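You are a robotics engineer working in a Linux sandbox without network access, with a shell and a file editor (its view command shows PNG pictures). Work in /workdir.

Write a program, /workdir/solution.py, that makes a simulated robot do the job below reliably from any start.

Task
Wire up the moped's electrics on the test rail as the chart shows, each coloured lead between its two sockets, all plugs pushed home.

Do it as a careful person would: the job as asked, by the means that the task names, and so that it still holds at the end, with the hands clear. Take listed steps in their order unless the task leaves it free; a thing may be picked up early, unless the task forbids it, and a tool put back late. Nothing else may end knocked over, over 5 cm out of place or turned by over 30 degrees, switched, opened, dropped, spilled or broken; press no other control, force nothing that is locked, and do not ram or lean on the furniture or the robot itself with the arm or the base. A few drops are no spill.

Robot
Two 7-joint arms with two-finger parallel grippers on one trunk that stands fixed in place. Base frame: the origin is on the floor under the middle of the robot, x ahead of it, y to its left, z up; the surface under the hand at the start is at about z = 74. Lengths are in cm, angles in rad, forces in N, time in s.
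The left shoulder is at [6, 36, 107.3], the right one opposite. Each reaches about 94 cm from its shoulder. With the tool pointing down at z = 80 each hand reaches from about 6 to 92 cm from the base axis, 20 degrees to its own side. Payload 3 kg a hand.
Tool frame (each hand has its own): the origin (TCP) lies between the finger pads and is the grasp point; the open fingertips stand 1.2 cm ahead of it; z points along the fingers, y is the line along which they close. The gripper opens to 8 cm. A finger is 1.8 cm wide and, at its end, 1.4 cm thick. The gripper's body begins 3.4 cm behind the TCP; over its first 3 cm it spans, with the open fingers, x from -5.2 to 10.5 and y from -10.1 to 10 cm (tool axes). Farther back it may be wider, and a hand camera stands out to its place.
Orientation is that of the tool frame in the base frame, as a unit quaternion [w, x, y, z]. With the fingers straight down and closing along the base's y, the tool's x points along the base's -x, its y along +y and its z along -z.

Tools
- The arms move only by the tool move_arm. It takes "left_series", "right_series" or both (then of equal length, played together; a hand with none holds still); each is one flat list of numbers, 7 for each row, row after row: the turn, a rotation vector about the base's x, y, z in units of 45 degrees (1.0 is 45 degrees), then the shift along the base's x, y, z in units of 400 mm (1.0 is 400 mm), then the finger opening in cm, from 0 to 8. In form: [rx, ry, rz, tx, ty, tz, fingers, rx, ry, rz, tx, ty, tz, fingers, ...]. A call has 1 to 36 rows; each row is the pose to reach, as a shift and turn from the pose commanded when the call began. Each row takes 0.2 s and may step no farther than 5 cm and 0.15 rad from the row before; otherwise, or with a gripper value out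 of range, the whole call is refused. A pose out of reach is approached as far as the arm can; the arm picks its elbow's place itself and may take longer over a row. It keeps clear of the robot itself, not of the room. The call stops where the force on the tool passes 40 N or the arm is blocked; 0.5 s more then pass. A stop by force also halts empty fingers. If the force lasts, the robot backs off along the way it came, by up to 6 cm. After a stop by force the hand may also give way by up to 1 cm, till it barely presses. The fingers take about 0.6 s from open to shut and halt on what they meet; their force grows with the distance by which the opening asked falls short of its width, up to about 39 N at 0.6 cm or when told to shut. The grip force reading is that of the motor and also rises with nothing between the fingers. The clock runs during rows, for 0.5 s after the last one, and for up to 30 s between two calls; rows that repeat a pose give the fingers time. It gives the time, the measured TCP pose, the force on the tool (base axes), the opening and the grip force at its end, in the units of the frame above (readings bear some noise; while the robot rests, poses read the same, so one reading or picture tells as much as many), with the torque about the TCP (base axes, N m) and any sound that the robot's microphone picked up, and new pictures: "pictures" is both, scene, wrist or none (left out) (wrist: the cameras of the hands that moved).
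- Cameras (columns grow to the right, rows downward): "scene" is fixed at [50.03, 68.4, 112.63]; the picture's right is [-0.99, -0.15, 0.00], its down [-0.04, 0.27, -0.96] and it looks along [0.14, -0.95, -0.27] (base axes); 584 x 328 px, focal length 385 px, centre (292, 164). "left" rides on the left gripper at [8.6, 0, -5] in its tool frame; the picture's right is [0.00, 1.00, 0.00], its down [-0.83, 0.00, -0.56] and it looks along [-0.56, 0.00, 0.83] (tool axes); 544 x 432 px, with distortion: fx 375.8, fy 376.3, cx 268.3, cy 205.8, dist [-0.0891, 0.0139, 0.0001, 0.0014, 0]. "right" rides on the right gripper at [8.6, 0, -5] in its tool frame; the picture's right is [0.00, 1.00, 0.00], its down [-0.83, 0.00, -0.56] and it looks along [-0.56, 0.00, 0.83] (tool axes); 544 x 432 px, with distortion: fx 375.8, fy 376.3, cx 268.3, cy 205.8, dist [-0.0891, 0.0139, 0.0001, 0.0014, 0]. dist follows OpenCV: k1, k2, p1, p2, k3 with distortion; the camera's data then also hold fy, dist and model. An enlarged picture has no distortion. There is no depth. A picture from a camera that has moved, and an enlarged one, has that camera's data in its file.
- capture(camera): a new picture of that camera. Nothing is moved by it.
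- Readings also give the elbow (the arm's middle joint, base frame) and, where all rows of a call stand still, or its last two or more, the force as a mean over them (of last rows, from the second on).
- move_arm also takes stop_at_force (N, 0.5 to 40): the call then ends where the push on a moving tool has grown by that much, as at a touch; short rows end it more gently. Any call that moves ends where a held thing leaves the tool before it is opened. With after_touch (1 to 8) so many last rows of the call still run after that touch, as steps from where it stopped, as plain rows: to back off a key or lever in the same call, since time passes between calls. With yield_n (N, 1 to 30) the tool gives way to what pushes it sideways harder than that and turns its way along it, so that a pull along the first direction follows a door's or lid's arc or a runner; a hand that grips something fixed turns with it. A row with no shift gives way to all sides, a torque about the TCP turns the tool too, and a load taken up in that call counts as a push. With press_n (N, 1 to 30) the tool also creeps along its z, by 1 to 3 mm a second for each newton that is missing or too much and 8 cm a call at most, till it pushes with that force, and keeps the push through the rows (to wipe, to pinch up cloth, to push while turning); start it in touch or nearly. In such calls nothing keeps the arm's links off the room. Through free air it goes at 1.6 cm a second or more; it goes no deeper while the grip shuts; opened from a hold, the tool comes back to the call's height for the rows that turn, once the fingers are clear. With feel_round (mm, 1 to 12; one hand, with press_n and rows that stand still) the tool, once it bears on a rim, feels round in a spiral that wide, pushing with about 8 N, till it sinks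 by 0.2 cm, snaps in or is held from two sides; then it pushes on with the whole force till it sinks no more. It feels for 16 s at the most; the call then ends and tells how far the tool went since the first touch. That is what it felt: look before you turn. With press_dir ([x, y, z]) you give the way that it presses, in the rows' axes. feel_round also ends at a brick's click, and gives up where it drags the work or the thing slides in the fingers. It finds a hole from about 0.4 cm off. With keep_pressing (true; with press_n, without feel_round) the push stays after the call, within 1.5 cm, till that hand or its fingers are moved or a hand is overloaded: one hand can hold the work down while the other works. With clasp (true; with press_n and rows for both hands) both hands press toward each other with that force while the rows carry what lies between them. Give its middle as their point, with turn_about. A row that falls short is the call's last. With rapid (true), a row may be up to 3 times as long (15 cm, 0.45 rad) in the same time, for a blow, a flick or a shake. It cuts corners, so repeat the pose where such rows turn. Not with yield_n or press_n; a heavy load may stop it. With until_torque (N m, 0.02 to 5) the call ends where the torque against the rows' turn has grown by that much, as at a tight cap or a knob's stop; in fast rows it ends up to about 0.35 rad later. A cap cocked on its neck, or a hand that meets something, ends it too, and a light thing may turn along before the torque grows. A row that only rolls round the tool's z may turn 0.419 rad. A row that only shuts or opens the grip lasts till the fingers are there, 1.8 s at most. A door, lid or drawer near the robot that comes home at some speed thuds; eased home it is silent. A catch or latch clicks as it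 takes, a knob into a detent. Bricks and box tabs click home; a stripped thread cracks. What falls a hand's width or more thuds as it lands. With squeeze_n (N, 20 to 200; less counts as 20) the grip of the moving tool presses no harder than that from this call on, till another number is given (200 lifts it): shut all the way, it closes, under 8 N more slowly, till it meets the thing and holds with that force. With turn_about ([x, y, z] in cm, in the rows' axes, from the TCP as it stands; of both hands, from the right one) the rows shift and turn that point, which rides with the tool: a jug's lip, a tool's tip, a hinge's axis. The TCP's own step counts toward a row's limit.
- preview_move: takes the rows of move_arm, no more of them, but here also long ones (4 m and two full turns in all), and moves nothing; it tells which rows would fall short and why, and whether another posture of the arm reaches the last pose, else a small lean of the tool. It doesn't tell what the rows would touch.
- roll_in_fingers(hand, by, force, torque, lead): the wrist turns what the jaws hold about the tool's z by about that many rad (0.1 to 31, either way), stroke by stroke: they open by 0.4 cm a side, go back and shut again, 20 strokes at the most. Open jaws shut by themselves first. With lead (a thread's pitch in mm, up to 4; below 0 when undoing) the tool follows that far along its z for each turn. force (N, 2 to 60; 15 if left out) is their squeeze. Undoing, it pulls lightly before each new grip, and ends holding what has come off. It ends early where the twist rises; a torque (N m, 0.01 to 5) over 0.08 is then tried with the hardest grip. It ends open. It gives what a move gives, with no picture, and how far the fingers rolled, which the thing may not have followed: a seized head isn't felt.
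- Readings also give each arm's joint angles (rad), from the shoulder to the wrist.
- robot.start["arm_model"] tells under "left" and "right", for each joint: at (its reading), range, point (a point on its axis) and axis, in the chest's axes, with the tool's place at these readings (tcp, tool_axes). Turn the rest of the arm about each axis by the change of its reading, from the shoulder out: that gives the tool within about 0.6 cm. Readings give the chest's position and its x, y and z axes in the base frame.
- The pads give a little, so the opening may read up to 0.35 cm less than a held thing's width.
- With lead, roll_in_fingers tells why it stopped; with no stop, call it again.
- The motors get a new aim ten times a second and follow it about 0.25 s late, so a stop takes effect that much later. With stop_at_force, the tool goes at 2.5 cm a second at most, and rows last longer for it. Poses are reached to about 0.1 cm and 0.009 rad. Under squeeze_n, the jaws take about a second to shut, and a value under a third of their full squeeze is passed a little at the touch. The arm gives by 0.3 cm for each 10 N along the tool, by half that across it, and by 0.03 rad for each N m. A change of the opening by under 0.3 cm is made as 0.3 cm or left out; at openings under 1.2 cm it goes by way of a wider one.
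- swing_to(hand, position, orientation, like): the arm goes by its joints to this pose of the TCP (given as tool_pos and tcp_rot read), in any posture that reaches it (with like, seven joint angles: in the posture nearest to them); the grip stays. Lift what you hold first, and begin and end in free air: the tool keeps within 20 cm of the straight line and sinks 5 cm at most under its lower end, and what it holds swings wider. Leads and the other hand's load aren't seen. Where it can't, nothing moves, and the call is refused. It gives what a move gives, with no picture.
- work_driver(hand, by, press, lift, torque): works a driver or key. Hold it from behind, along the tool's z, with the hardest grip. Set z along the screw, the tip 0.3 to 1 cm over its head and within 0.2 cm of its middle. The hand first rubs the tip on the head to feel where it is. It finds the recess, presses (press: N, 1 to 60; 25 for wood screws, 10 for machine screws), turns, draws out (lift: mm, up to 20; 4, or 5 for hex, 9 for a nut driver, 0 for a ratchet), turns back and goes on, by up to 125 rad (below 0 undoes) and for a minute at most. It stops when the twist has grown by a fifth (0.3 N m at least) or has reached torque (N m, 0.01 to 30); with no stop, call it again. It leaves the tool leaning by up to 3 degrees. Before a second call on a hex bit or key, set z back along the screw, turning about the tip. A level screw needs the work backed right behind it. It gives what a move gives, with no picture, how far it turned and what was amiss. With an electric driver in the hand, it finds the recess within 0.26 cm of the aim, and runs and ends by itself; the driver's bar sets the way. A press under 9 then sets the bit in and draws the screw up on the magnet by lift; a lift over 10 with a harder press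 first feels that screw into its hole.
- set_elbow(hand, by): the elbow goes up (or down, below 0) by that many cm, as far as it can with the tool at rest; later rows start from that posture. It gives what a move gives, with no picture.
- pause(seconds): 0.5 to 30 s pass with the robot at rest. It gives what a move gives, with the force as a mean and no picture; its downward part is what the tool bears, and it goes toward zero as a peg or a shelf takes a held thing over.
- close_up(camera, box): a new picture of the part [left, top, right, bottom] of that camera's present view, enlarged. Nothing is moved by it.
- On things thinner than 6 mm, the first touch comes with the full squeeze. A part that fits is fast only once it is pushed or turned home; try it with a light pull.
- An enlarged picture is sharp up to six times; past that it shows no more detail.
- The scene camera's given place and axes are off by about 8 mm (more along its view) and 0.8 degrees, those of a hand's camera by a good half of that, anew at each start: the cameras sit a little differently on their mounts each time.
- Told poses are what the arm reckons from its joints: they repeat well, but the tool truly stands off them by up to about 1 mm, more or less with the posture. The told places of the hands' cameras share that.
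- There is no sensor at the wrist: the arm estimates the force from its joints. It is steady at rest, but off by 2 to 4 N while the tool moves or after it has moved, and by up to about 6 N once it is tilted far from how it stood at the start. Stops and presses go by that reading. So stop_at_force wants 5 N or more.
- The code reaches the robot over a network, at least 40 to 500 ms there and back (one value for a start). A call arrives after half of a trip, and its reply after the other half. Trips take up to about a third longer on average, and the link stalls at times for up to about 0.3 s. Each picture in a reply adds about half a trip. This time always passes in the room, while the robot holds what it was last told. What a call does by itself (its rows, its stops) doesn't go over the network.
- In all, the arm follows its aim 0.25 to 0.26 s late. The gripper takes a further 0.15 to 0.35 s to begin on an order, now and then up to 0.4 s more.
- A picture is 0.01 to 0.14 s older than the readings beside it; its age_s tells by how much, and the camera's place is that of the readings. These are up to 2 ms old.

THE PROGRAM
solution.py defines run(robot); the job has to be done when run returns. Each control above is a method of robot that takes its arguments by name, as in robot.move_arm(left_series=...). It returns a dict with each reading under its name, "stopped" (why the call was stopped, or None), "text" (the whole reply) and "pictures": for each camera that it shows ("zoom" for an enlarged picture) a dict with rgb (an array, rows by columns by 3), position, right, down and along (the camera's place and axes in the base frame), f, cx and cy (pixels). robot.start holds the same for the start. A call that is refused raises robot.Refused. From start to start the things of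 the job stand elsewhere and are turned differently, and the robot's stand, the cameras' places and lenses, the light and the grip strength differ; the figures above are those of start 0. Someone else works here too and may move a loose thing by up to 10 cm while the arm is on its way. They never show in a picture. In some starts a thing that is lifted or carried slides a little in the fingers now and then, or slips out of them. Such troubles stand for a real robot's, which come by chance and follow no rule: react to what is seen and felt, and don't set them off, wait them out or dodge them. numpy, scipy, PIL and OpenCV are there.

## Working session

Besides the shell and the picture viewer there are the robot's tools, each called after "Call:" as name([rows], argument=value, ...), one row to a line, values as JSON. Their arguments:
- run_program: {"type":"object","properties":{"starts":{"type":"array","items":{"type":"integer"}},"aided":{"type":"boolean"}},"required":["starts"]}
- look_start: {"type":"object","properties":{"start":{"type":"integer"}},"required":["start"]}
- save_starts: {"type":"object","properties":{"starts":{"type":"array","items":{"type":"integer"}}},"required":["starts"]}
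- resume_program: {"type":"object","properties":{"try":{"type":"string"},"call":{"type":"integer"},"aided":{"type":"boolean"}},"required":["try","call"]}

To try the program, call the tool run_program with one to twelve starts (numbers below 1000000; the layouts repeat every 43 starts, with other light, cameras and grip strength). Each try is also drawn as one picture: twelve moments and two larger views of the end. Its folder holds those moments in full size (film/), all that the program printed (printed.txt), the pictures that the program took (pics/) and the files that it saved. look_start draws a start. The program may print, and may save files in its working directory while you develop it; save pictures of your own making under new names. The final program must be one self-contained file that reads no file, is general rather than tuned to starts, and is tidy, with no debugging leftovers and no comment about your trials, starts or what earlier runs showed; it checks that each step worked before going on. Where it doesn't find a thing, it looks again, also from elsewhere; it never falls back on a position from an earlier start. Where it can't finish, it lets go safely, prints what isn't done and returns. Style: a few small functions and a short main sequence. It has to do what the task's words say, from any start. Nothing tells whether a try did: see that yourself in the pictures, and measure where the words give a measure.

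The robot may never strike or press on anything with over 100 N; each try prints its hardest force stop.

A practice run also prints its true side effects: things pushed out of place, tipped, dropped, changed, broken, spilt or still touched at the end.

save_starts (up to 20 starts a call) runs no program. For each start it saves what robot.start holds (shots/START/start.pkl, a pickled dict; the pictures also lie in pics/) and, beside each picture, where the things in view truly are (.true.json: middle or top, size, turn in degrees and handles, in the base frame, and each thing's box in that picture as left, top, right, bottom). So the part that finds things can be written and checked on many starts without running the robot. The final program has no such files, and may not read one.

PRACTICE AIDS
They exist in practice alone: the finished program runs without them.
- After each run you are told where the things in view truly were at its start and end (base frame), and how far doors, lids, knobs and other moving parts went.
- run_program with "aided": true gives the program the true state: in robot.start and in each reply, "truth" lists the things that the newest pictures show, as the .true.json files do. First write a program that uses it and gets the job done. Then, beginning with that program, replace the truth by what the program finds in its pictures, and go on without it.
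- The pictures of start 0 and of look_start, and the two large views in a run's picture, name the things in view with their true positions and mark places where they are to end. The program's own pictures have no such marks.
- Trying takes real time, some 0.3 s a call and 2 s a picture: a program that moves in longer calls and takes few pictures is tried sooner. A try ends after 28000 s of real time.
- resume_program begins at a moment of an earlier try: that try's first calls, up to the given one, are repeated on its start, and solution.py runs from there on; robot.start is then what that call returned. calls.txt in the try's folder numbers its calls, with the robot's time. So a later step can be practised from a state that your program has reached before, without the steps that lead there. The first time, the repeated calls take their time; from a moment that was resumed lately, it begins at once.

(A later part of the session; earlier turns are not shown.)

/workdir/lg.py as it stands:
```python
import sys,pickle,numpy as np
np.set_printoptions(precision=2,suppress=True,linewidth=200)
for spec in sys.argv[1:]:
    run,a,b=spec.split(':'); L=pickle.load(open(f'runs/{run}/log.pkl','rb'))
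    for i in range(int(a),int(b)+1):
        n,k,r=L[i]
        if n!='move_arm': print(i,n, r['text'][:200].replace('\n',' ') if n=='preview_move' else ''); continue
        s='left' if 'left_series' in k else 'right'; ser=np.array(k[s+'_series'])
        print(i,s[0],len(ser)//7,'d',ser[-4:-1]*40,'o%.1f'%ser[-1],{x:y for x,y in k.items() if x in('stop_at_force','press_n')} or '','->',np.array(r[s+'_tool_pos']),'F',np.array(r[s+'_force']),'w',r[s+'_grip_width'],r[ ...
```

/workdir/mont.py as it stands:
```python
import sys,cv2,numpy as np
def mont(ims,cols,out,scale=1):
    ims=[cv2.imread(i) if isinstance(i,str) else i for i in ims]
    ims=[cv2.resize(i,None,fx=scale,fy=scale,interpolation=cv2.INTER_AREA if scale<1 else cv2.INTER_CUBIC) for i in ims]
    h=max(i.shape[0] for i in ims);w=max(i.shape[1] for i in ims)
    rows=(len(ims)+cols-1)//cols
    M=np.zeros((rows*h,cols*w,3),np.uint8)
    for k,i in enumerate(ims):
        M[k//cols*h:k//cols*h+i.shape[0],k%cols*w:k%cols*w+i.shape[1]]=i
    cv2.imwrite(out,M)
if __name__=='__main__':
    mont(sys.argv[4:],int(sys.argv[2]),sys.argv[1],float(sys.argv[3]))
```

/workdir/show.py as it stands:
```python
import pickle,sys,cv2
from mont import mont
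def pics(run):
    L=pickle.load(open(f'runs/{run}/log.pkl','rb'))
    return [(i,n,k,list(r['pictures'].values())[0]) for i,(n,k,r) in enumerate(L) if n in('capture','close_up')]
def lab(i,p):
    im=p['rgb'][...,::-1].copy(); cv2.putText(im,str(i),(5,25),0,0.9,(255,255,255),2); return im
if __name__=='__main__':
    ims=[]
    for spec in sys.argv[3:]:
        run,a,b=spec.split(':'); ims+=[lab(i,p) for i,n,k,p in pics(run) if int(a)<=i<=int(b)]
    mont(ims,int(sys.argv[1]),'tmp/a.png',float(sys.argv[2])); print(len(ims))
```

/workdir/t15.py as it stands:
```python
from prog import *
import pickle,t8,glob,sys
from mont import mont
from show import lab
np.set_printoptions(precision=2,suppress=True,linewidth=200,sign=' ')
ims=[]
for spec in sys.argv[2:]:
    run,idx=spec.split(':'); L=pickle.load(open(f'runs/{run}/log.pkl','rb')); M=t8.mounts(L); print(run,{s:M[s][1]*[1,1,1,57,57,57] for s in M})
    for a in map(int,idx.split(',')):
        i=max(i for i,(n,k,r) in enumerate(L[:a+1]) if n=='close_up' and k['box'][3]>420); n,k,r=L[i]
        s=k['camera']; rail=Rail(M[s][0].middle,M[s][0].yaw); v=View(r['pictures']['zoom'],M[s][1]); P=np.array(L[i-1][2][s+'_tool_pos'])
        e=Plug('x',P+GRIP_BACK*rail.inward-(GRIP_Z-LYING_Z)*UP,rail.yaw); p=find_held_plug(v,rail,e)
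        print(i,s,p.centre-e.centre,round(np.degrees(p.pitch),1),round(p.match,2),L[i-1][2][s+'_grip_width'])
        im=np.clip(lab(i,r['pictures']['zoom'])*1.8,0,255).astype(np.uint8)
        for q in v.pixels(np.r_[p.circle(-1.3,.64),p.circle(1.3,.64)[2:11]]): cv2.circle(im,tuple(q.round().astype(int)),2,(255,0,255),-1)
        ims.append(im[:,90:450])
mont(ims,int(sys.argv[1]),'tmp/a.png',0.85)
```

```bash
cd /workdir && for r in runs/020_* runs/019_*; do grep -H -E "find_held" $r/notes.txt | grep -E "p-[2-9]|p[2-9]|p[1-9][0-9]" | sed 's/runs.//; s/.notes.txt//; s/find_held_plug  ->//' | cut -c1-120; done; grep -h -c "snap False,False" runs/020_*/notes.txt runs/019_*/notes.txt | tr '\n' ' '; grep -h -c "^.*press moved" runs/020_*/notes.txt runs/019_*/notes.txt | tr '\n' ' '
```

```text
020_start19:[219 325s]  yellow(70.3,3.0,-0d,p-2.0,m0.96) [-0.58  0.06  0.15]
020_start19:[403 630s]  red(70.4,-23.0,-0d,p11.5,m0.93) [-0.31  0.08 -0.06]
020_start23:[387 670s]  white(75.1,-28.1,0d,p-2.3,m0.92) [-0.38  0.05  0.11]
020_start24:[1357 2334s]  yellow(75.3,-7.8,-0d,p17.3,m1.00) [-0.45 -0.24  0.77]
020_start25:[341 569s]  white(70.7,-28.2,0d,p13.5,m0.59) [ 0.06  0.04 -0.25]
020_start27:[137 228s]  blue(70.4,13.0,-0d,p-6.5,m1.00) [-0.2  -0.08 -0.1 ]
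020_start27:[144 238s]  blue(71.3,13.3,-0d,p-5.0,m1.00) [-0.4  -0.02 -0.24]
020_start27:[151 247s]  blue(71.1,13.3,-0d,p-4.3,m1.00) [-0.59 -0.07 -0.3 ]
020_start27:[305 515s]  yellow(70.4,-2.4,0d,p-6.5,m0.97) [-0.2  -0.07  0.14]
020_start28:[135 208s]  blue(70.8,18.2,-0d,p-4.5,m1.00) [ 0.09  0.04 -0.2 ]
020_start28:[142 217s]  blue(71.5,18.4,-0d,p-4.0,m1.00) [-0.1   0.   -0.19]
020_start28:[149 226s]  blue(71.6,18.4,-0d,p-4.3,m1.00) [-0.    0.04 -0.3 ]
020_start28:[242 394s]  blue(70.7,18.3,-0d,p-4.8,m1.00) [ 0.09  0.06 -0.11]
020_start28:[249 403s]  blue(71.5,18.3,-0d,p-3.5,m1.00) [-0.    0.04 -0.12]
020_start28:[256 412s]  blue(71.6,18.3,-0d,p-3.7,m1.00) [-0.    0.06 -0.07]
020_start29:[427 694s]  yellow(70.7,-2.3,-0d,p-6.7,m1.00) [-0.01  0.12 -0.51]
020_start29:[583 935s]  red(71.1,-28.4,-0d,p-4.5,m1.00) [-0.5   0.12 -0.15]
020_start29:[674 1096s]  red(70.4,-17.9,-0d,p2.3,m1.00) [-0.2   0.1  -0.01]
020_start31:[346 532s]  red(75.4,-23.1,-0d,p-2.8,m0.97) [-0.39  0.12 -0.13]
019_start13:[284 446s]  white(70.8,-18.1,-0d,p13.3,m0.61) [ 0.16  0.01 -0.36]
019_start7:[246 378s]  red(70.5,-2.9,-0d,p9.5,m0.91) [-0.02  0.14 -0.19]
019_start7:[364 571s]  yellow(70.2,23.2,-0d,p-2.0,m1.00) [-0.29  0.04  0.1 ]
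019_start8:[50 62s]  blue(70.6,28.4,1d,p-2.0,m0.94) [ 0.1   0.04 -0.11]
019_start8:[80 105s]  blue(70.4,23.2,1d,p-2.3,m0.99) [-0.2   0.04 -0.13]
019_start8:[209 347s]  green(71.0,12.8,1d,p-2.8,m0.97) [ 0.3   0.02 -0.29]
019_start8:[223 366s]  green(71.9,12.9,1d,p-2.0,m0.97) [ 0.2   0.04 -0.28]
019_start8:[317 524s]  yellow(70.5,17.9,1d,p-2.8,m0.99) [-0.1   0.04 -0.05]
019_start8:[347 566s]  yellow(70.8,7.7,1d,p-3.0,m1.00) [ 0.1   0.08 -0.22]
019_start8:[354 574s]  yellow(71.9,7.9,1d,p-2.0,m1.00) [ 0.2   0.04 -0.24]
019_start8:[361 582s]  yellow(71.9,7.8,1d,p-2.3,m1.00) [ 0.1   0.06 -0.24]
019_start8:[393 638s]  yellow(70.4,7.7,1d,p-2.5,m0.90) [-0.3   0.06 -0.11]
0 0 0 0 0 2 0 4 10 11 1 4 0 0 0 0 0 0 0 8 10 10 10 10 10 12 10 14 20 20 11 14 10 10 10 10 10 10 10 18 
```

```bash
cd /workdir && python3 t15.py 5 020_start27:137,144,305 020_start28:135,149,242 020_start29:427,583,541 020_start19:403 020_start25:341 019_start8:209,347 019_start7:246 020_start29:51 | cut -c1-150 | grep -v "{"
```

```text
136 left [-0.2  -0.08 -0.1 ] -6.5 1.0 1.18
143 left [-0.4  -0.02 -0.24] -5.0 1.0 1.18
304 right [-0.2  -0.07  0.14] -6.5 0.97 1.18
134 left [ 0.09  0.04 -0.2 ] -4.5 1.0 1.16
148 left [-0.    0.04 -0.3 ] -4.3 1.0 1.16
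241 left [ 0.09  0.06 -0.11] -4.8 1.0 1.18
426 right [-0.01  0.12 -0.51] -6.7 1.0 1.14
582 right [-0.5   0.12 -0.15] -4.5 1.0 1.16
540 right [-0.1   0.1  -0.31] -0.5 1.0 1.1
402 right [-0.31  0.08 -0.06] 11.5 0.93 1.15
340 right [ 0.06  0.04 -0.25] 13.5 0.59 1.15
208 left [ 0.3   0.02 -0.26] -1.3 0.97 1.18
346 left [ 0.1   0.08 -0.15] 0.0 1.0 1.18
245 left [-0.02  0.14 -0.19] 9.5 0.91 1.16
50 left [-0.19 -0.05  0.03] -1.0 1.0 1.16
```

View /workdir/tmp/a.png

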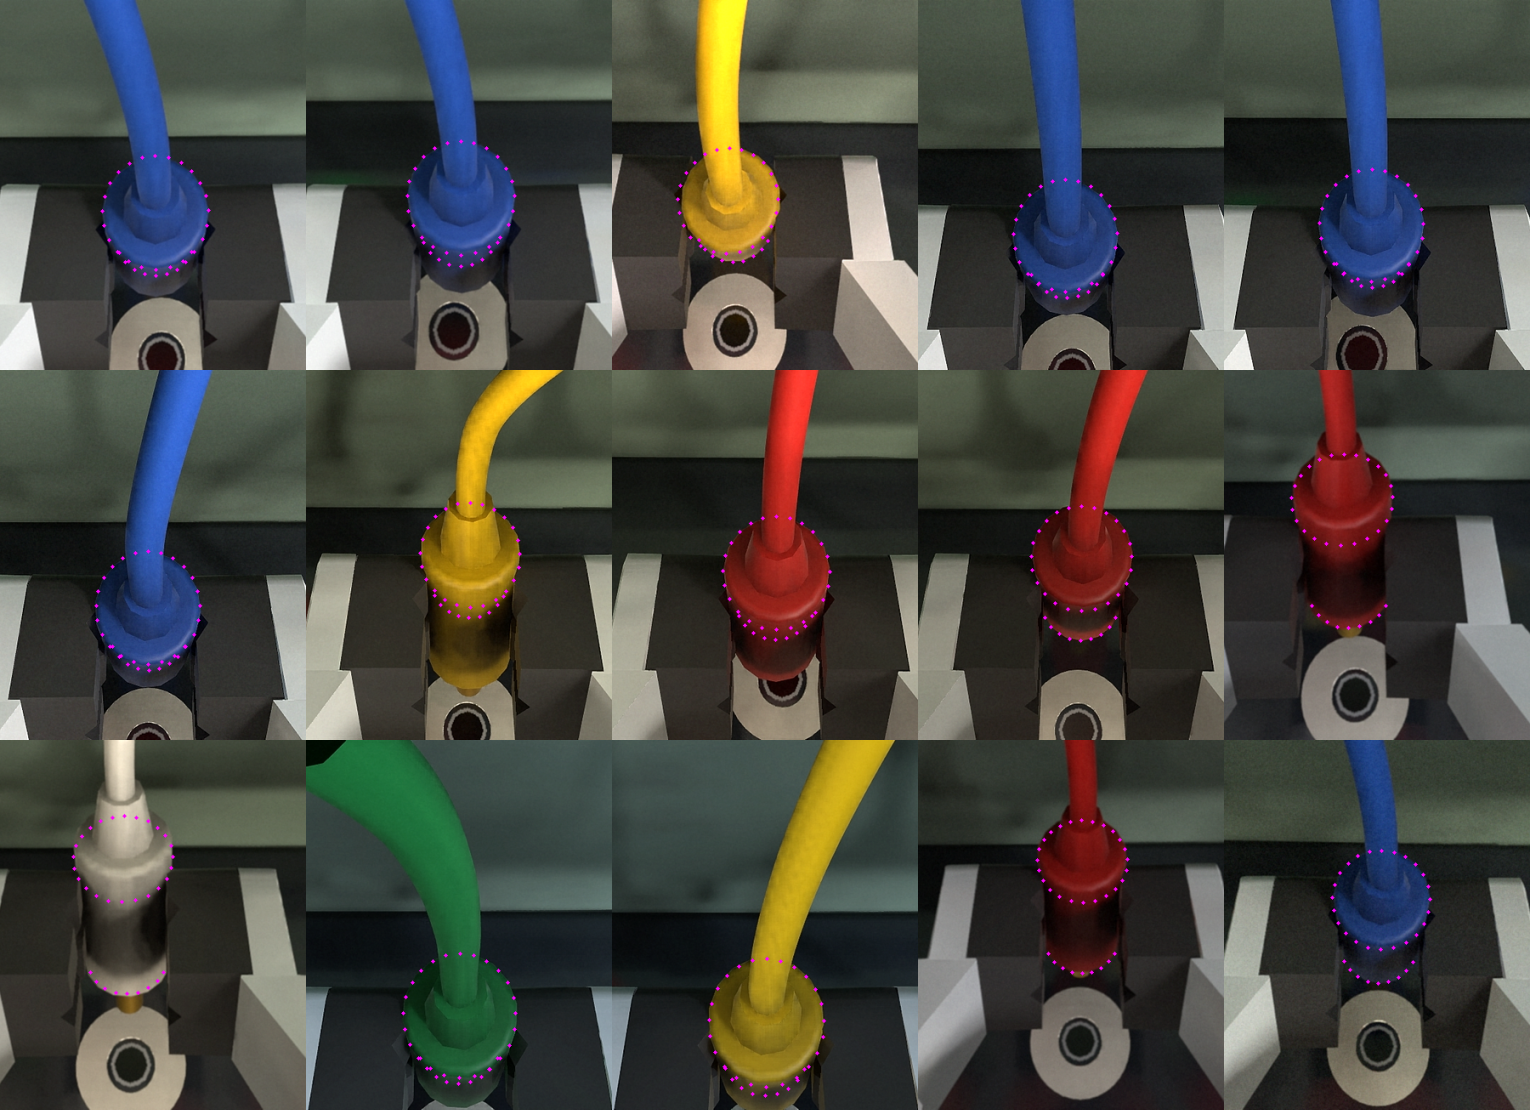

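```bash
cd /workdir && for r in runs/020_start{24,27,28,29,30,31} runs/019_start8; do echo == $r; grep -E "find_held|press|insert|find_gap|!!" $r/notes.txt | grep -B1 -A2 "False,False" | sed 's/find_held_plug  ->/H/; s/press moved/P/; s/snap//; s/-> None//; s/find_gap *->/gap/; s/ [0-9]*s\]/]/; s/([0-9.]*,[-0-9.]*,[-0-9]*d,/(/' | cut -c1-75 | tr -s ' ' | tr '\n' ' ' | cut -c1-2300; echo; done
```

```text
== runs/020_start24
[104] H blue(p0.0,m0.99) [-0.75 -0.07 0.43] [108] P 0.82 False,False [111] P 0.00 False,False [111] insert (left blue 1) [ 0.43 0.01 -0.46] F[-12.7 -2. -3.3] [115] gap 0.26 1 

== runs/020_start27
[137] H blue(p-6.5,m1.00) [-0.2 -0.08 -0.1 ] [141] P 0.23 False,False [144] H blue(p-5.0,m1.00) [-0.4 -0.02 -0.24] [148] P 0.12 False,False [151] H blue(p-4.3,m1.00) [-0.59 -0.07 -0.3 ] [155] P 0.50 False,False [158] P 0.83 False,False [158] insert (left blue 1) [0.46 0.18 0.38] F[-12.4 -1.7 -3.7] [162] find_gap 1 

== runs/020_start28
[135] H blue(p-4.5,m1.00) [ 0.09 0.04 -0.2 ] [139] P 0.06 False,False [142] H blue(p-4.0,m1.00) [-0.1 0. -0.19] [146] P 0.05 False,False [149] H blue(p-4.3,m1.00) [-0. 0.04 -0.3 ] [153] P 0.40 False,False [156] P 0.33 False,False [156] insert (left blue 1) [-0.52 -0.03 0.45] F[-9.6 -1.2 -4.4] [160] find_gap 1 -- [242] H blue(p-4.8,m1.00) [ 0.09 0.06 -0.11] [246] P 0.01 False,False [249] H blue(p-3.5,m1.00) [-0. 0.04 -0.12] [253] P 0.01 False,False [256] H blue(p-3.7,m1.00) [-0. 0.06 -0.07] [260] P 0.55 False,True -- [431] H yellow(p0.0,m1.00) [-0.49 0. 0.32] [435] P 0.01 False,False [438] H yellow(p0.0,m1.00) [-0.49 -0.02 0.36] [442] P 0.70 False,False [445] P 0.05 False,False [448] H yellow(p0.0,m1.00) [-0.39 -0.12 0.26] [452] P 0.01 False,False [458] !! Setback: the yellow plug did not go into FEED [483] H yellow(p0.0,m1.00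) [0. 0.02 0.04] 

== runs/020_start29
[427] H yellow(p-6.7,m1.00) [-0.01 0.12 -0.51] [431] P 0.75 False,False [434] P 0.79 False,False [434] insert (right yellow 4) [ 0.38 -0.32 1.18] F[-9.5 1.1 -4.1] [438] find_gap 4 -- [541] H red(p-0.5,m1.00) [-0.1 0.1 -0.31] [545] P 0.58 False,False [548] P 0.07 False,False [548] insert (right red 9) [ 0.13 -0.03 0.53] F[-11.4 -0.1 0.2] [552] gap 0.52 9 [559] P 0.59 False,False [563] gap 0.48 9 [573] H red(p0.0,m1.00) [0.2 0.16 0.12] [577] P 0.32 False,False [580] P 0.16 False,False [583] H red(p-4.5,m1.00) [-0.5 0.12 -0.15] [587] P 0.59 False,False [590] P 0.79 False,False [590] insert (right red 9) [ 0.49 -0.18 0.76] F[-11.6 1.8 -4.8] [594] find_gap 9 -- [674] H red(p2.3,m1.00) [-0.2 0.1 -0.01] [678] P 0.20 False,False [681] P 0.00 False,False [681] insert (right red 7) [-0.04 -0.05 -0.02] F[-11.5 0.2 -7. ] [685] gap 0.20 7 

== runs/020_start30
[458] gap 0.20 6 [465] P 0.43 False,False [469] gap -0.04 6 [471] gap -0.02 7 

== runs/020_start31
[313] H white(p0.3,m0.99) [-0.19 0.1 0.02] [316] P 0.27 False,False [319] P 0.79 False,True [319] insert (right white 8) [ 0.15 -0.07 -0.09] F[-11. 1.3 -2. ] -- [346] H red(p-2.8,m0.97) [-0.39 0.12 -0.13] [350] P 0.97 False,False [352] P 0.01 False,False [352] insert (right red 9) [ 0.36 -0.08 0.39] F[-1.7 1.2 1.4] [356] gap 0.54 9 [363] P 0.51 False,False [367] gap 0.48 9 [377] H red(p0.0,m1.00) [0.1 0.1 0.21] 

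== runs/019_start8
[80] H blue(p-2.3,m0.99) [-0.2 0.04 -0.13] [84] P 0.01 False,False [87] H blue(p-1.5,m1.00) [-0.2 0.02 -0.08] [91] P 0.01 False,False [94] H blue(p-0.7,m0.99) [-0. 0.04 -0.08] [98] P 0.30 False,True -- [209] H green(p-2.8,m0.97) [ 0.3 0.02 -0.29] [213] P 0.00 False,False [216] H green(p-1.7,m0.97) [ 0.2 0.02 -0.28] [220] P 0.01 False,False [223] H green(p-2.0,m0.97) [ 0.2 0.04 -0.28] [227] P 0.00 False,False [233] !! Setback: the green plug did not go into HORN [257] H green(p-1.5,m0.87) [-0. 0.04 -0.11] -- [347] H yellow(p-3.0,m1.00) [ 0.1 0.08 -0.22] [351] P 0.01 False,False [354] H yellow(p-2.0,m1.00) [ 0.2 0.04 -0.24] [358] P 0.01 False,False [361] H yellow(p-2.3,m1.00) [ 0.1 0.06 -0.24] [365] P 0.00 False,False [371] !! Setback: the yellow plug did not go into FEED [393] H yellow(p-2.5,m0.90) [-0.3 0.06 -0.11] 
```

```bash
cd /workdir && J=1 python3 lg.py 020_start29:539:592 | grep -v close_up | cut -c1-175 | sed "s/'stop_at_force'/saf/; s/'press_n'/P/" | tr -s ' '; echo; python3 lg.py 020_start31:345:382 | grep -v close_up | cut -c1-175 | sed "s/'stop_at_force'/saf/; s/'press_n'/P/" | tr -s ' '
```

```text
539 r 4 d [-0.03 0.03 -4.55] o0.0 -> [ 70.1 -28.39 77.41] F [0.3 0.8 0.4] w 1.1 38.9 [-0.1 0.7 0.1 2. -0.9 0.1 0.9]
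541 r 2 d [ 0.89 -0.02 1.72] o0.0 -> [ 70.98 -28.39 79.19] F [ 0.4 -0.6 -2. ] w 1.1 39.4 [-0.1 0.7 0.2 2. -0.9 0.1 0.9]
542 r 7 d [ 1.8 -0.01 -0.02] o0.0 {saf: 12} -> [ 72.18 -28.42 79.14] F [-0.8 0.3 -1.2] w 1.1 39.1 STOP [-0.2 0.7 0.2 1.9 -0.9 0.2 0.8]
543 r 10 d [0. 0. 0.] o0.0 {P: 28} -> [ 72.77 -28.42 79.34] F [-23.5 -1.4 1.8] w 1.1 38.9 [-0.2 0.7 0.2 1.9 -0.8 0.2 0.8]
544 r 1 d [-0.59 0.03 -0.13] o0.0 -> [ 72.76 -28.43 79.35] F [-5.9 0.5 1.3] w 1.1 38.6 [-0.2 0.7 0.2 1.9 -0.9 0.2 0.8]
545 r 2 d [-0.3 -0.01 -0.06] o0.0 -> [ 72.75 -28.43 79.35] F [ 3. 0.5 -1.1] w 1.1 39.3 [-0.2 0.7 0.2 1.9 -0.9 0.2 0.8]
546 r 10 d [0. 0. 0.] o0.0 {P: 28} -> [ 72.82 -28.42 79.36] F [-30.1 -0.4 2.7] w 1.1 39.1 [-0.2 0.7 0.2 1.9 -0.8 0.2 0.8]
547 r 1 d [-0.59 0.03 -0.13] o0.0 -> [ 72.82 -28.42 79.37] F [-11.4 -0.1 0.2] w 1.1 38.9 [-0.2 0.7 0.2 1.9 -0.8 0.2 0.8]
548 r 1 d [0. 0. 0.] o2.4 -> [ 72.82 -28.42 79.37] F [-0.2 0. -0.9] w 2.41 0.0 [-0.2 0.7 0.2 1.9 -0.8 0.2 0.8]
549 r 2 d [-2.21 0.01 5.58] o2.4 {saf: 14} -> [ 70.94 -28.43 84.99] F [ 1.1 0.9 -1.8] w 2.41 0.1 [-0.2 0.6 0.3 2. -0.8 0.2 0.7]
550 r 3 d [0.77 0.05 2.98] o2.4 -> [ 71.75 -28.4 87.96] F [-0.1 -0.5 0.3] w 2.41 0.0 [-0.4 0.7 0.5 1.8 -0.4 0.8 0.4]
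552 r 3 d [ 0.45 0.01 -5.53] o2.4 -> [ 72.18 -28.29 82.5 ] F [-0.1 0.1 -0.6] w 2.41 0.0 [-0.2 0.7 0.3 2. -0.8 0.2 0.8]
553 r 7 d [-0. -0.04 -3.62] o2.4 {saf: 8} -> [ 72.21 -28.4 78.83] F [1.6 1.1 1.8] w 2.41 0.0 [-0.2 0.7 0.2 1.9 -0.9 0.2 0.8]
554 r 5 d [ 0. 0. -0.4] o2.4 {saf: 8} -> [ 72.2 -28.45 78.45] F [1.1 1.1 1.6] w 2.41 0.1 [-0.2 0.7 0.2 1.9 -0.9 0.2 0.8]
555 r 1 d [0. 0. 0.] o0.0 -> [ 72.18 -28.41 78.43] F [-0.1 2.4 1.4] w 1.16 39.1 [-0.2 0.7 0.2 1.9 -0.9 0.2 0.8]
556 r 2 d [-0.38 0. 0. ] o0.0 -> [ 72.18 -28.41 78.43] F [10.2 3.5 1.6] w 1.16 39.3 [-0.1 0.7 0.2 1.9 -0.9 0.2 0.8]
557 r 10 d [0. 0. 0.] o0.0 {P: 28} -> [ 72.77 -28.43 78.53] F [-27.9 2.2 0.9] w 1.16 39.0 [-0.2 0.8 0.2 1.9 -0.8 0.2 0.8]
558 r 1 d [-0.59 0.03 -0.13] o0.0 -> [ 72.77 -28.43 78.53] F [-10.9 2. 0. ] w 1.16 39.5 [-0.2 0.8 0.2 1.9 -0.8 0.2 0.8]
559 r 1 d [0. 0. 0.] o2.4 -> [ 72.78 -28.44 78.54] F [-0.1 0.7 0. ] w 2.37 0.0 [-0.2 0.8 0.2 1.9 -0.8 0.2 0.8]
560 r 2 d [-2.17 0.01 5.59] o2.4 {saf: 14} -> [ 70.93 -28.5 84.26] F [ 1.3 2.2 -2.6] w 2.37 0.0 [-0.2 0.6 0.3 2. -0.8 0.2 0.7]
561 r 3 d [0.78 0.12 3.71] o2.4 -> [ 71.7 -28.38 88.04] F [-0.1 0.4 0.4] w 2.37 0.1 [-0.4 0.6 0.5 1.8 -0.4 0.8 0.4]
563 r 3 d [ 0.51 -0. -5.56] o2.4 -> [ 72.26 -28.38 82.47] F [ 0.1 -0.2 -0.6] w 2.37 0.1 [-0.2 0.7 0.3 2. -0.8 0.2 0.7]
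564 r 7 d [-0.02 -0. -3.61] o2.4 {saf: 8} -> [ 72.2 -28.37 78.82] F [0.8 1.1 1.4] w 2.37 0.1 [-0.2 0.7 0.2 1.9 -0.9 0.2 0.8]
565 r 5 d [ 0. 0. -0.4] o2.4 {saf: 8} -> [ 72.22 -28.35 78.43] F [0.7 1.5 0.5] w 2.37 0.1 [-0.1 0.7 0.2 1.9 -0.9 0.2 0.8]
566 r 1 d [0. 0. 0.] o0.0 -> [ 72.22 -28.43 78.45] F [0.1 0.1 0.4] w 1.16 39.1 [-0.1 0.7 0.2 1.9 -0.9 0.2 0.8]
567 r 8 d [-2.12 0. 0. ] o0.0 -> [ 70.13 -28.31 78.52] F [ 1.1 1.6 -1.5] w 1.16 39.0 [-0.1 0.7 0.1 2. -0.9 0.1 0.8]
568 r 5 d [-7.61 -0.01 3.53] o0.0 -> [ 62.48 -28.39 81.98] F [ 1.3 0.9 -0.9] w 1.16 38.5 [-0. 0.5 0. 2.3 -1. 0. 1. ]
569 preview_move every row is in reach
570 r 4 d [ 7.61 -0. 0.01] o0.0 -> [ 70.05 -28.4 81.96] F [-0.6 1.9 -1.1] w 1.16 39.1 [-0.2 0.6 0.2 2. -0.8 0.2 0.8]
571 r 4 d [ 0.02 0.01 -4.54] o0.0 -> [ 70.11 -28.34 77.45] F [ 0.1 1. -0.8] w 1.16 38.8 [-0.1 0.7 0.1 2. -0.9 0.1 0.9]
573 r 2 d [ 0.6 -0.18 1.32] o0.0 -> [ 70.71 -28.58 78.78] F [ 0.2 0.6 -2.2] w 1.16 38.8 [-0.1 0.7 0.2 2. -0.9 0.1 0.8]
574 r 6 d [ 1.8 0.01 -0.01] o0.0 {saf: 12} -> [ 71.35 -28.48 78.7 ] F [-1.2 1. -0.8] w 1.16 38.8 STOP [-0.1 0.7 0.2 2. -0.8 0.1 0.8]
575 r 10 d [0. 0. 0.] o0.0 {P: 28} -> [ 71.68 -28.49 78.54] F [-26.3 0.7 -5.1] w 1.16 39.0 [-0.2 0.7 0.2 1.9 -0.8 0.2 0.8]
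576 r 1 d [-0.59 0.03 -0.13] o0.0 -> [ 71.67 -28.49 78.56] F [-10. 2.5 -5.3] w 1.16 38.8 [-0.1 0.7 0.2 1.9 -0.8 0.2 0.8]
577 r 3 d [ 0.5 -0.08 0.35] o0.0 -> [ 71.68 -28.49 78.59] F [-23.6 2. -7.3] w 1.16 39.1 [-0.2 0.7 0.2 1.9 -0.8 0.2 0.8]
578 r 10 d [0. 0. 0.] o0.0 {P: 28} -> [ 71.83 -28.47 78.72] F [-27. 1.8 -5.7] w 1.16 39.3 [-0.2 0.7 0.2 1.9 -0.8 0.2 0.8]
579 r 1 d [-0.59 0.03 -0.13] o0.0 -> [ 71.84 -28.54 78.87] F [-11.4 2.2 -4.7] w 1.16 39.3 [-0.2 0.7 0.2 1.9 -0.8 0.2 0.8]
580 r 3 d [-1.35 -0.09 0.17] o0.0 -> [ 70.85 -28.71 79.38] F [ 1.2 1.4 -2.1] w 1.16 39.4 [-0.1 0.7 0.2 2. -0.8 0.1 0.8]
581 r 1 d [ 0.2 0.16 -1.32] o0.0 -> [ 71.11 -28.55 78.05] F [ 0.8 0.9 -1.5] w 1.16 38.8 [-0.1 0.7 0.1 2. -0.9 0.1 0.8]
583 r 2 d [0.2 0.04 1.12] o0.0 -> [ 71.28 -28.48 79.16] F [ 0.3 0.9 -2. ] w 1.16 39.0 [ 0. 0.7 0. 2. -0.9 0. 0.9]
584 r 7 d [ 1.81 -0.01 0. ] o0.0 {saf: 12} -> [ 71.79 -28.49 79.19] F [ 0.8 1.2 -2.3] w 1.16 38.7 STOP [-0. 0.7 0. 2. -0.9 0. 0.9]
585 r 10 d [0. 0. 0.] o0.0 {P: 28} -> [ 72.36 -28.51 78.84] F [-24.4 1.3 -6.8] w 1.16 38.9 [-0.1 0.7 0.1 1.9 -0.9 0.1 0.9]
586 r 1 d [-0.59 0.03 -0.13] o0.0 -> [ 72.38 -28.54 79.09] F [-8.6 0.3 -3.9] w 1.16 39.1 [-0. 0.7 0.1 1.9 -0.9 0. 0.9]
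587 r 3 d [ 0.44 -0.02 0.46] o0.0 -> [ 72.39 -28.56 79.18] F [-18.5 -0.1 -7.3] w 1.16 39.2 [-0.1 0.7 0.1 1.9 -0.9 0.1 0.9]
588 r 10 d [0. 0. 0.] o0.0 {P: 28} -> [ 73.19 -28.56 79.58] F [-26.8 -0.3 -3.3] w 1.17 39.0 [-0.1 0.7 0.1 1.9 -0.9 0.1 0.8]
589 r 1 d [-0.59 0.03 -0.13] o0.0 -> [ 73.18 -28.57 79.6 ] F [-11.6 1.8 -4.8] w 1.17 38.9 [-0.1 0.7 0.1 1.9 -0.9 0.1 0.8]
590 r 1 d [0. 0. 0.] o2.4 -> [ 73.18 -28.6 79.61] F [ 0. 0.6 -1.8] w 2.37 0.1 [-0.1 0.7 0.1 1.9 -0.9 0.1 0.8]
591 r 2 d [-2.55 0.01 5.43] o2.4 {saf: 14} -> [ 71.09 -28.53 85.39] F [ 1.3 0.3 -2.8] w 2.37 0.1 [-0.1 0.6 0.2 2.1 -0.8 0.1 0.8]
592 r 4 d [0.62 0.15 2.58] o2.4 -> [ 71.63 -28.36 87.97] F [ 0.7 -0.1 0. ] w 2.37 0.1 [-0.3 0.6 0.5 1.8 -0.4 0.8 0.4]

346 r 2 d [ 1.13 -0.09 1.49] o0.0 -> [ 76.32 -23.34 79.03] F [-0.5 2.4 -0.1] w 1.14 38.1 
347 r 7 d [ 1.82 -0.01 -0.01] o0.0 {saf: 12} -> [ 77.22 -23.37 78.9 ] F [0.1 2.1 0.7] w 1.12 37.5 STOP 
348 r 10 d [0. 0. 0.] o0.0 {P: 28} -> [ 78.14 -23.37 79.28] F [-26.5 0. 3.7] w 1.12 37.9 
349 r 1 d [-0.58 0.04 -0.13] o0.0 -> [ 78.19 -23.37 79.3 ] F [-5.9 0.5 2.3] w 1.1 38.3 
350 r 2 d [-0.29 -0.04 -0.16] o0.0 -> [ 78.18 -23.37 79.3 ] F [3.5 3.4 2.3] w 1.12 37.9 
351 r 10 d [0. 0. 0.] o0.0 {P: 28} -> [ 78.19 -23.37 79.3 ] F [-1.7 1.2 1.4] w 1.12 38.2 STOP 
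352 r 1 d [0. 0. 0.] o2.4 -> [ 78.18 -23.37 79.19] F [-1.4 0.8 -1.4] w 2.41 0.1 
353 r 2 d [-2.55 0.01 5.43] o2.4 {saf: 14} -> [ 75.68 -23.38 84.65] F [-0.3 0.5 -0.1] w 2.42 0.0 
354 r 4 d [1.19 0.07 3.34] o2.4 -> [ 76.87 -23.23 87.99] F [ 0.6 0.2 -0.3] w 2.42 0.0 
356 r 3 d [ 0.43 -0.03 -5.51] o2.4 -> [ 77.34 -23.33 82.5 ] F [ 0.1 1.4 -0.1] w 2.42 0.1 
357 r 6 d [-0.02 0.01 -3.6 ] o2.4 {saf: 8} -> [ 77.31 -23.29 78.91] F [-0.5 0.6 1.1] w 2.42 0.2 
358 r 5 d [ 0. 0. -0.4] o2.4 {saf: 8} -> [ 77.3 -23.3 78.54] F [-0.9 1.2 1.1] w 2.42 0.1 
359 r 1 d [0. 0. 0.] o0.0 -> [ 77.29 -23.39 78.53] F [-1.4 -0.9 1.1] w 1.15 37.3 
360 r 2 d [-0.36 0. 0. ] o0.0 -> [ 77.29 -23.39 78.53] F [8.4 0.3 0.9] w 1.15 38.0 
361 r 10 d [0. 0. 0.] o0.0 {P: 28} -> [ 77.75 -23.38 78.59] F [-27.3 -1.4 1.7] w 1.16 38.3 
362 r 1 d [-0.58 0.04 -0.13] o0.0 -> [ 77.8 -23.38 78.59] F [-8.3 0.2 0. ] w 1.15 37.9 
363 r 1 d [0. 0. 0.] o2.4 -> [ 77.8 -23.37 78.59] F [-1.2 1.2 -0.1] w 2.35 0.1 
364 r 2 d [-2.14 -0. 5.61] o2.4 {saf: 14} -> [ 75.94 -23.4 84.35] F [-0.2 0.4 0.5] w 2.35 0.0 
365 r 3 d [0.91 0.11 3.69] o2.4 -> [ 76.8 -23.33 88.08] F [ 1.3 0.4 -0.3] w 2.35 0.1 
367 r 3 d [ 0.52 0.01 -5.55] o2.4 -> [ 77.39 -23.27 82.5 ] F [0.5 1.2 1. ] w 2.35 0.0 
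368 r 6 d [-0.02 -0.01 -3.6 ] o2.4 {saf: 8} -> [ 77.34 -23.32 78.93] F [-0.4 0.4 0.1] w 2.35 0.1 
369 r 5 d [ 0. 0. -0.4] o2.4 {saf: 8} -> [ 77.34 -23.33 78.53] F [-0.7 0.3 0.5] w 2.35 0.1 
370 r 1 d [0. 0. 0.] o0.0 -> [ 77.33 -23.37 78.53] F [-1.1 -1. 0.2] w 1.15 38.0 
371 r 8 d [-2.12 0. 0. ] o0.0 -> [ 75.23 -23.3 78.52] F [0.7 0.6 0.5] w 1.15 37.9 
372 r 5 d [-7.6 0.01 3.49] o0.0 -> [ 67.58 -23.32 81.98] F [1.7 0.9 0.7] w 1.15 37.4 
373 preview_move every row is in reach
374 r 4 d [7.62 0.01 0.01] o0.0 -> [ 75.21 -23.29 82.04] F [1.2 1.5 0.7] w 1.15 38.1 
375 r 4 d [ 0.01 -0. -4.51] o0.0 -> [ 75.21 -23.24 77.44] F [0.5 1.4 0. ] w 1.15 37.6 
377 r 2 d [ 0.71 -0.12 1.25] o0.0 -> [ 76.01 -23.41 78.76] F [0.2 2. 0.2] w 1.15 38.3 
378 r 6 d [ 1.77 0. -0.01] o0.0 {saf: 12} -> [ 77.25 -23.4 78.56] F [-0.1 1.7 -2.2] w 1.15 37.8 STOP 
379 r 10 d [0. 0. 0.] o0.0 {P: 28} -> [ 77.86 -23.36 78.65] F [-28.3 0.3 -2.4] w 1.15 37.5 snap 
380 r 1 d [-0.58 0.04 -0.13] o0.0 -> [ 77.87 -23.37 78.67] F [-7.3 2.5 -4.8] w 1.15 38.3 
381 r 1 d [0. 0. 0.] o2.4 -> [ 77.88 -23.37 78.69] F [-0.1 0.2 0.1] w 2.35 0.0 
382 r 2 d [-2.22 -0.01 5.58] o2.4 {saf: 14} -> [ 75.93 -23.45 84.56] F [ 1. 0.2 -0.4] w 2.35 0.0 
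```

```bash
cd /workdir && python3 lg.py 020_start30:238:300 | grep -v -E "close_up|preview" | cut -c1-150 | sed "s/'stop_at_force'/saf/; s/'press_n'/P/" | tr -s ' '; awk -F'[][ ]' '$2>225 && $2<330' runs/020_start30/notes.txt | cut -c1-130; python3 show.py 4 0.7 020_start30:232:300
```

```text
238 capture 
239 l 8 d [ 2.75 30.33 0.02] o2.4 -> [ 45.97 45.99 108.03] F [ 0.6 -0.5 0.4] w 2.38 0.1 
240 swing_to 
242 r 11 d [ 18.44 1.93 -15.98] o2.4 -> [ 61.79 -12.48 91.98] F [-1. 0.2 1.5] w 2.38 0.0 
243 r 3 d [-0.02 0.06 -9.79] o2.4 -> [ 61.74 -12.27 82.21] F [-0.8 0.5 0.8] w 2.38 0.1 
244 capture 
245 r 1 d [ 0.09 -0.07 -3. ] o2.4 -> [ 61.77 -12.36 79.17] F [-0.6 0.7 1.2] w 2.38 0.0 
246 r 6 d [ 0.02 -0.01 -3.59] o2.4 {saf: 8} -> [ 61.83 -12.32 75.62] F [-0.7 -0.2 0.9] w 2.38 0.1 
247 r 5 d [ 0. 0. -0.4] o2.4 {saf: 8} -> [ 61.86 -12.35 75.19] F [-1.2 0.4 1.5] w 2.38 0.0 
248 r 1 d [0. 0. 0.] o0.0 -> [ 61.86 -12.35 75.19] F [-1.1 0.3 1.6] w 0.17 35.1 
249 r 2 d [-1.41 -3.74 2. ] o0.0 {saf: 12} -> [ 60.46 -16.09 77.21] F [-0.2 1.2 0.4] w 0.17 35.5 
250 r 3 d [0. 0. 4.8] o0.0 {saf: 12} -> [ 60.42 -16.15 81.98] F [-0.5 -0.4 0.7] w 0.17 34.9 
251 r 4 d [-3.87 6.03 0. ] o0.0 {saf: 12} -> [ 57.21 -10.74 81.95] F [ 5. -1.1 -1.5] w 0.17 35.0 STOP 
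252 r 7 d [ 0. 0. -6.35] o0.0 {saf: 8} -> [ 57.07 -10.75 75.77] F [ 3.9 -1.3 1.9] w 0.17 35.1 
253 r 1 d [0. 0. 0.] o4.5 -> [ 58.3 -11.05 76.37] F [24.4 -3.6 3.5] w 4.19 0.0 
254 r 5 d [ 0. 0. 16.4] o4.5 {saf: 12} -> [ 58.61 -11.31 81.67] F [13.9 -1. -3.7] w 4.32 0.1 STOP 
255 r 1 d [-0.7 0.29 -3.03] o4.5 -> [ 58.18 -11.11 78.88] F [19.6 -3.2 0.4] w 4.22 0.0 
256 r 1 d [0. 0. 0.] o6.0 -> [ 59.09 -11.38 79.1 ] F [10.7 -1.3 0.1] w 5.81 0.0 
257 r 4 d [ 0. 0. 13.36] o6.0 {saf: 12} -> [ 59.28 -11.41 80.56] F [ 8.5 -1.1 -1.3] w 5.87 0.1 STOP 
258 r 1 d [-0.69 0.19 -0.96] o6.0 -> [ 58.93 -11.35 79.77] F [18.6 -1.7 -0.2] w 5.71 0.1 
259 r 1 d [0. 0. 0.] o8.0 -> [ 59.96 -11.56 80.04] F [15.8 -0.4 -0.2] w 7.72 0.1 
260 r 4 d [ 0. 0. 12.4] o8.0 {saf: 12} -> [ 60.23 -11.61 81.55] F [11.3 0.1 -0.8] w 7.79 0.1 STOP 
261 r 1 d [-0.82 0.2 -0.98] o8.0 -> [ 59.79 -11.56 80.63] F [22.7 -0.2 -1.4] w 7.62 0.1 
262 r 11 d [-1.12 -5.99 27.4 ] o2.4 -> [ 59.93 -12.95 88.22] F [ 18.9 7.8 -15. ] w 2.15 0.0 STOP 
263 r 1 d [0. 0. 0.] o4.5 -> [ 60.36 -12.76 87.69] F [11. 5. -6.3] w 4.29 0.0 
264 r 1 d [0. 0. 3.78] o4.5 {saf: 12} -> [ 60.57 -12.74 88.22] F [10.6 5.3 -6.2] w 4.29 0.1 STOP 
265 r 1 d [-0.32 -0.1 0. ] o4.5 -> [ 60.4 -12.82 88.19] F [14.6 6.3 -8.2] w 4.22 0.1 
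266 r 1 d [0. 0. 0.] o6.0 -> [ 60.83 -12.55 87.78] F [ 9.1 3.9 -5.1] w 5.87 0.0 
267 r 1 d [0. 0. 3.78] o6.0 {saf: 12} -> [ 61.02 -12.62 88.2 ] F [ 9.7 4. -6.4] w 5.84 0.1 STOP 
268 r 1 d [-0.38 -0.11 0.01] o6.0 -> [ 60.83 -12.67 88.21] F [15.1 5.4 -9.3] w 5.78 0.1 
269 r 1 d [0. 0. 0.] o8.0 -> [ 61.28 -12.36 87.71] F [11. 5.4 -5.2] w 7.79 0.0 
270 r 1 d [0. 0. 3.79] o8.0 {saf: 12} -> [ 61.57 -12.3 88.2 ] F [ 9.9 5.2 -5.2] w 7.82 0.0 STOP 
271 r 1 d [-0.47 -0.22 0.01] o8.0 -> [ 61.28 -12.55 88.1 ] F [15.8 7.5 -8.2] w 7.72 0.2 
272 r 8 d [-2.82 -0.48 19.77] o2.4 -> [ 61.3 -12.57 90.01] F [ 1.8 1.3 -1.3] w 3.53 0.0 STOP 
273 r 1 d [0. 0. 0.] o4.5 -> [ 61.44 -12.48 89.95] F [ 3.7 1.9 -4.3] w 4.42 0.0 
274 r 1 d [0. 0. 1.99] o4.5 {saf: 12} -> [ 61.63 -12.51 90.59] F [ 7.1 3.8 -6.1] w 4.39 0.0 STOP 
275 r 1 d [-0.16 -0.03 -0.29] o4.5 -> [ 61.34 -12.55 90.28] F [ 8.5 3.7 -6.6] w 4.36 0.1 
276 r 1 d [0. 0. 0.] o6.0 -> [ 61.62 -12.44 89.89] F [ 5.9 3.8 -4.7] w 5.94 0.0 
277 r 1 d [0. 0. 1.7] o6.0 {saf: 12} -> [ 61.79 -12.4 90.23] F [ 6.4 3.6 -5.7] w 5.94 0.1 STOP 
278 r 1 d [-0.16 -0.07 0.04] o6.0 -> [ 61.68 -12.44 90.32] F [ 9. 4.6 -6.6] w 5.91 0.1 
279 r 1 d [0. 0. 0.] o8.0 -> [ 61.99 -12.29 89.96] F [ 6.6 3.8 -3.9] w 7.92 0.0 
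280 r 1 d [0. 0. 1.73] o8.0 {saf: 12} -> [ 62.19 -12.27 90.32] F [ 5.3 3.1 -4.5] w 7.92 0.0 STOP 
281 r 1 d [-0.28 -0.1 -0.03] o8.0 -> [ 62.06 -12.37 90.31] F [ 8.6 3.1 -5.9] w 7.89 0.1 
282 r 7 d [-3.62 -2.68 17.68] o2.4 -> [ 62.24 -12.62 91.99] F [ 0.8 0.7 -3.1] w 3.66 0.0 STOP 
283 r 7 d [-3.95 -4.42 15.98] o2.4 -> [ 62.25 -13.02 93.19] F [-1.8 0. 1. ] w 5.31 3.0 STOP 
284 r 6 d [-3.96 0.37 14.78] o2.4 -> [ 58.33 -12.59 107.76] F [-1. 1.1 -1.2] w 2.44 0.0 
285 capture 
286 r 4 d [-15.04 -0.08 0.21] o2.4 -> [ 43.23 -12.59 107.86] F [-0.4 0.4 1.2] w 2.44 0.1 
287 capture 
288 l 8 d [ 12.23 -28.65 -0.04] o2.4 -> [ 58.23 17.44 108.05] F [ 1.4 0.3 -0.4] w 2.38 0.1 
289 capture 
290 l 4 d [-15. -0.06 -0.03] o2.4 -> [ 43.28 17.26 107.94] F [1.2 0.4 1. ] w 2.38 0.0 
291 capture 
292 l 8 d [ 2.74 28.7 0.04] o2.4 -> [ 46.05 45.96 107.95] F [ 0. -0.5 0.4] w 2.38 0.1 
294 r 8 d [ 15.31 5.63 -15.93] o2.4 -> [58.56 -6.97 92.13] F [-2.4 0.1 1.8] w 2.44 0.1 
295 r 3 d [ 0. -0.02 -10.11] o2.4 -> [58.59 -7.05 81.85] F [-1.9 0.1 1.9] w 2.44 0.2 
296 capture 
297 r 1 d [ 1.94 1.71 -2.45] o2.4 -> [60.48 -5.28 79.52] F [-2.6 -0.6 2.1] w 2.44 0.1 
298 r 7 d [ 0.02 -0.01 -3.63] o2.4 {saf: 8} -> [60.58 -5.32 75.86] F [-1.1 0. 0.9] w 2.44 0.2 
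299 r 5 d [ 0. 0. -0.4] o2.4 {saf: 8} -> [60.58 -5.33 75.43] F [ 0.1 -0.1 2.5] w 2.44 0.0 
300 r 1 d [0. 0. 0.] o0.0 -> [60.58 -5.33 75.44] F [-0.6 -0.2 2.6] w 1.16 35.0 
[227 363s] press moved 0.50 snap False,True
[227 363s] insert (right red 9) -> None [-0.2  -0.04  0.07] F[-11.8  -2.2  -2.6]
[231 369s] find_gap  -> -0.02 9
[239 379s] --- step 7 [0, 1, 6, 8, 9]
[239 379s] next_lead  -> (red False) 
[239 379s] next_plug  -> (red(64.3,-5.5,27d,p0.0,m0.94) 7) 
[239 379s] plan_grip  -> None 
[239 379s] plan_pinch  -> ([ 61.74 -12.34  75.2 ] 7.55 -1.49 2.40) 
[241 387s] swing left [ 46.  46. 108.] [ 46.01  46.   108.01] 2.38
[249 397s] close_on  -> None w 0.17 dz -0.01
[262 426s] set_down (right [ 56.57 -10.08  74.4 ] 75.20) -> None 
[263 428s]    STOP stopped in row 5 (right hand): the force on the tool passed its limit at 55 N (the readings are from after the
[263 428s] !! Setback: the right hand did not get to its place (stopped in row 5 (right hand): the force on the tool passed its li
[273 443s]    STOP stopped in row 3 (right hand): the force on the tool passed its limit at 49 N (the readings are from after the
[273 443s] !! Setback: the right hand did not get to its place (stopped in row 3 (right hand): the force on the tool passed its li
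[283 457s]    STOP stopped in row 3 (right hand): the force on the tool passed its limit at 49 N (the readings are from after the
[283 457s] !! Setback: the right hand did not get to its place (stopped in row 3 (right hand): the force on the tool passed its li
[284 458s]    STOP stopped in row 2 (right hand): the force on the tool passed its limit at 51 N (the readings are from after the
[284 458s] !! Setback: the right hand did not get to its place (stopped in row 2 (right hand): the force on the tool passed its li
[292 468s] --- step 12 [0, 1, 6, 8, 9]
[292 468s] next_lead  -> (red False) 
[292 468s] next_plug  -> (red(60.9,-5.0,41d,p0.0,m0.92) 7) 
[292 468s] plan_grip  -> (0.71 2.40) 
[301 481s] close_on  -> None w 1.16 dz -0.01
[307 489s] find_held_plug  -> red(70.6,-12.9,0d,p-0.3,m1.00) [-0.    0.06  0.03]
[311 496s] press moved 0.61 snap False,True
[311 496s] insert (right red 7) -> None [ 0.24 -0.06  0.1 ] F[-12.    0.1   1.4]
[315 502s] find_gap  -> -0.02 7
[323 513s] --- step 13 [0, 1, 6, 7, 8, 9]
[323 513s] next_lead  -> (green False) 
[323 513s] next_plug  -> (green(62.5,4.3,8d,p0.0,m0.89) 5) 
[323 513s] plan_grip  -> (0.14 2.40) 
10
```

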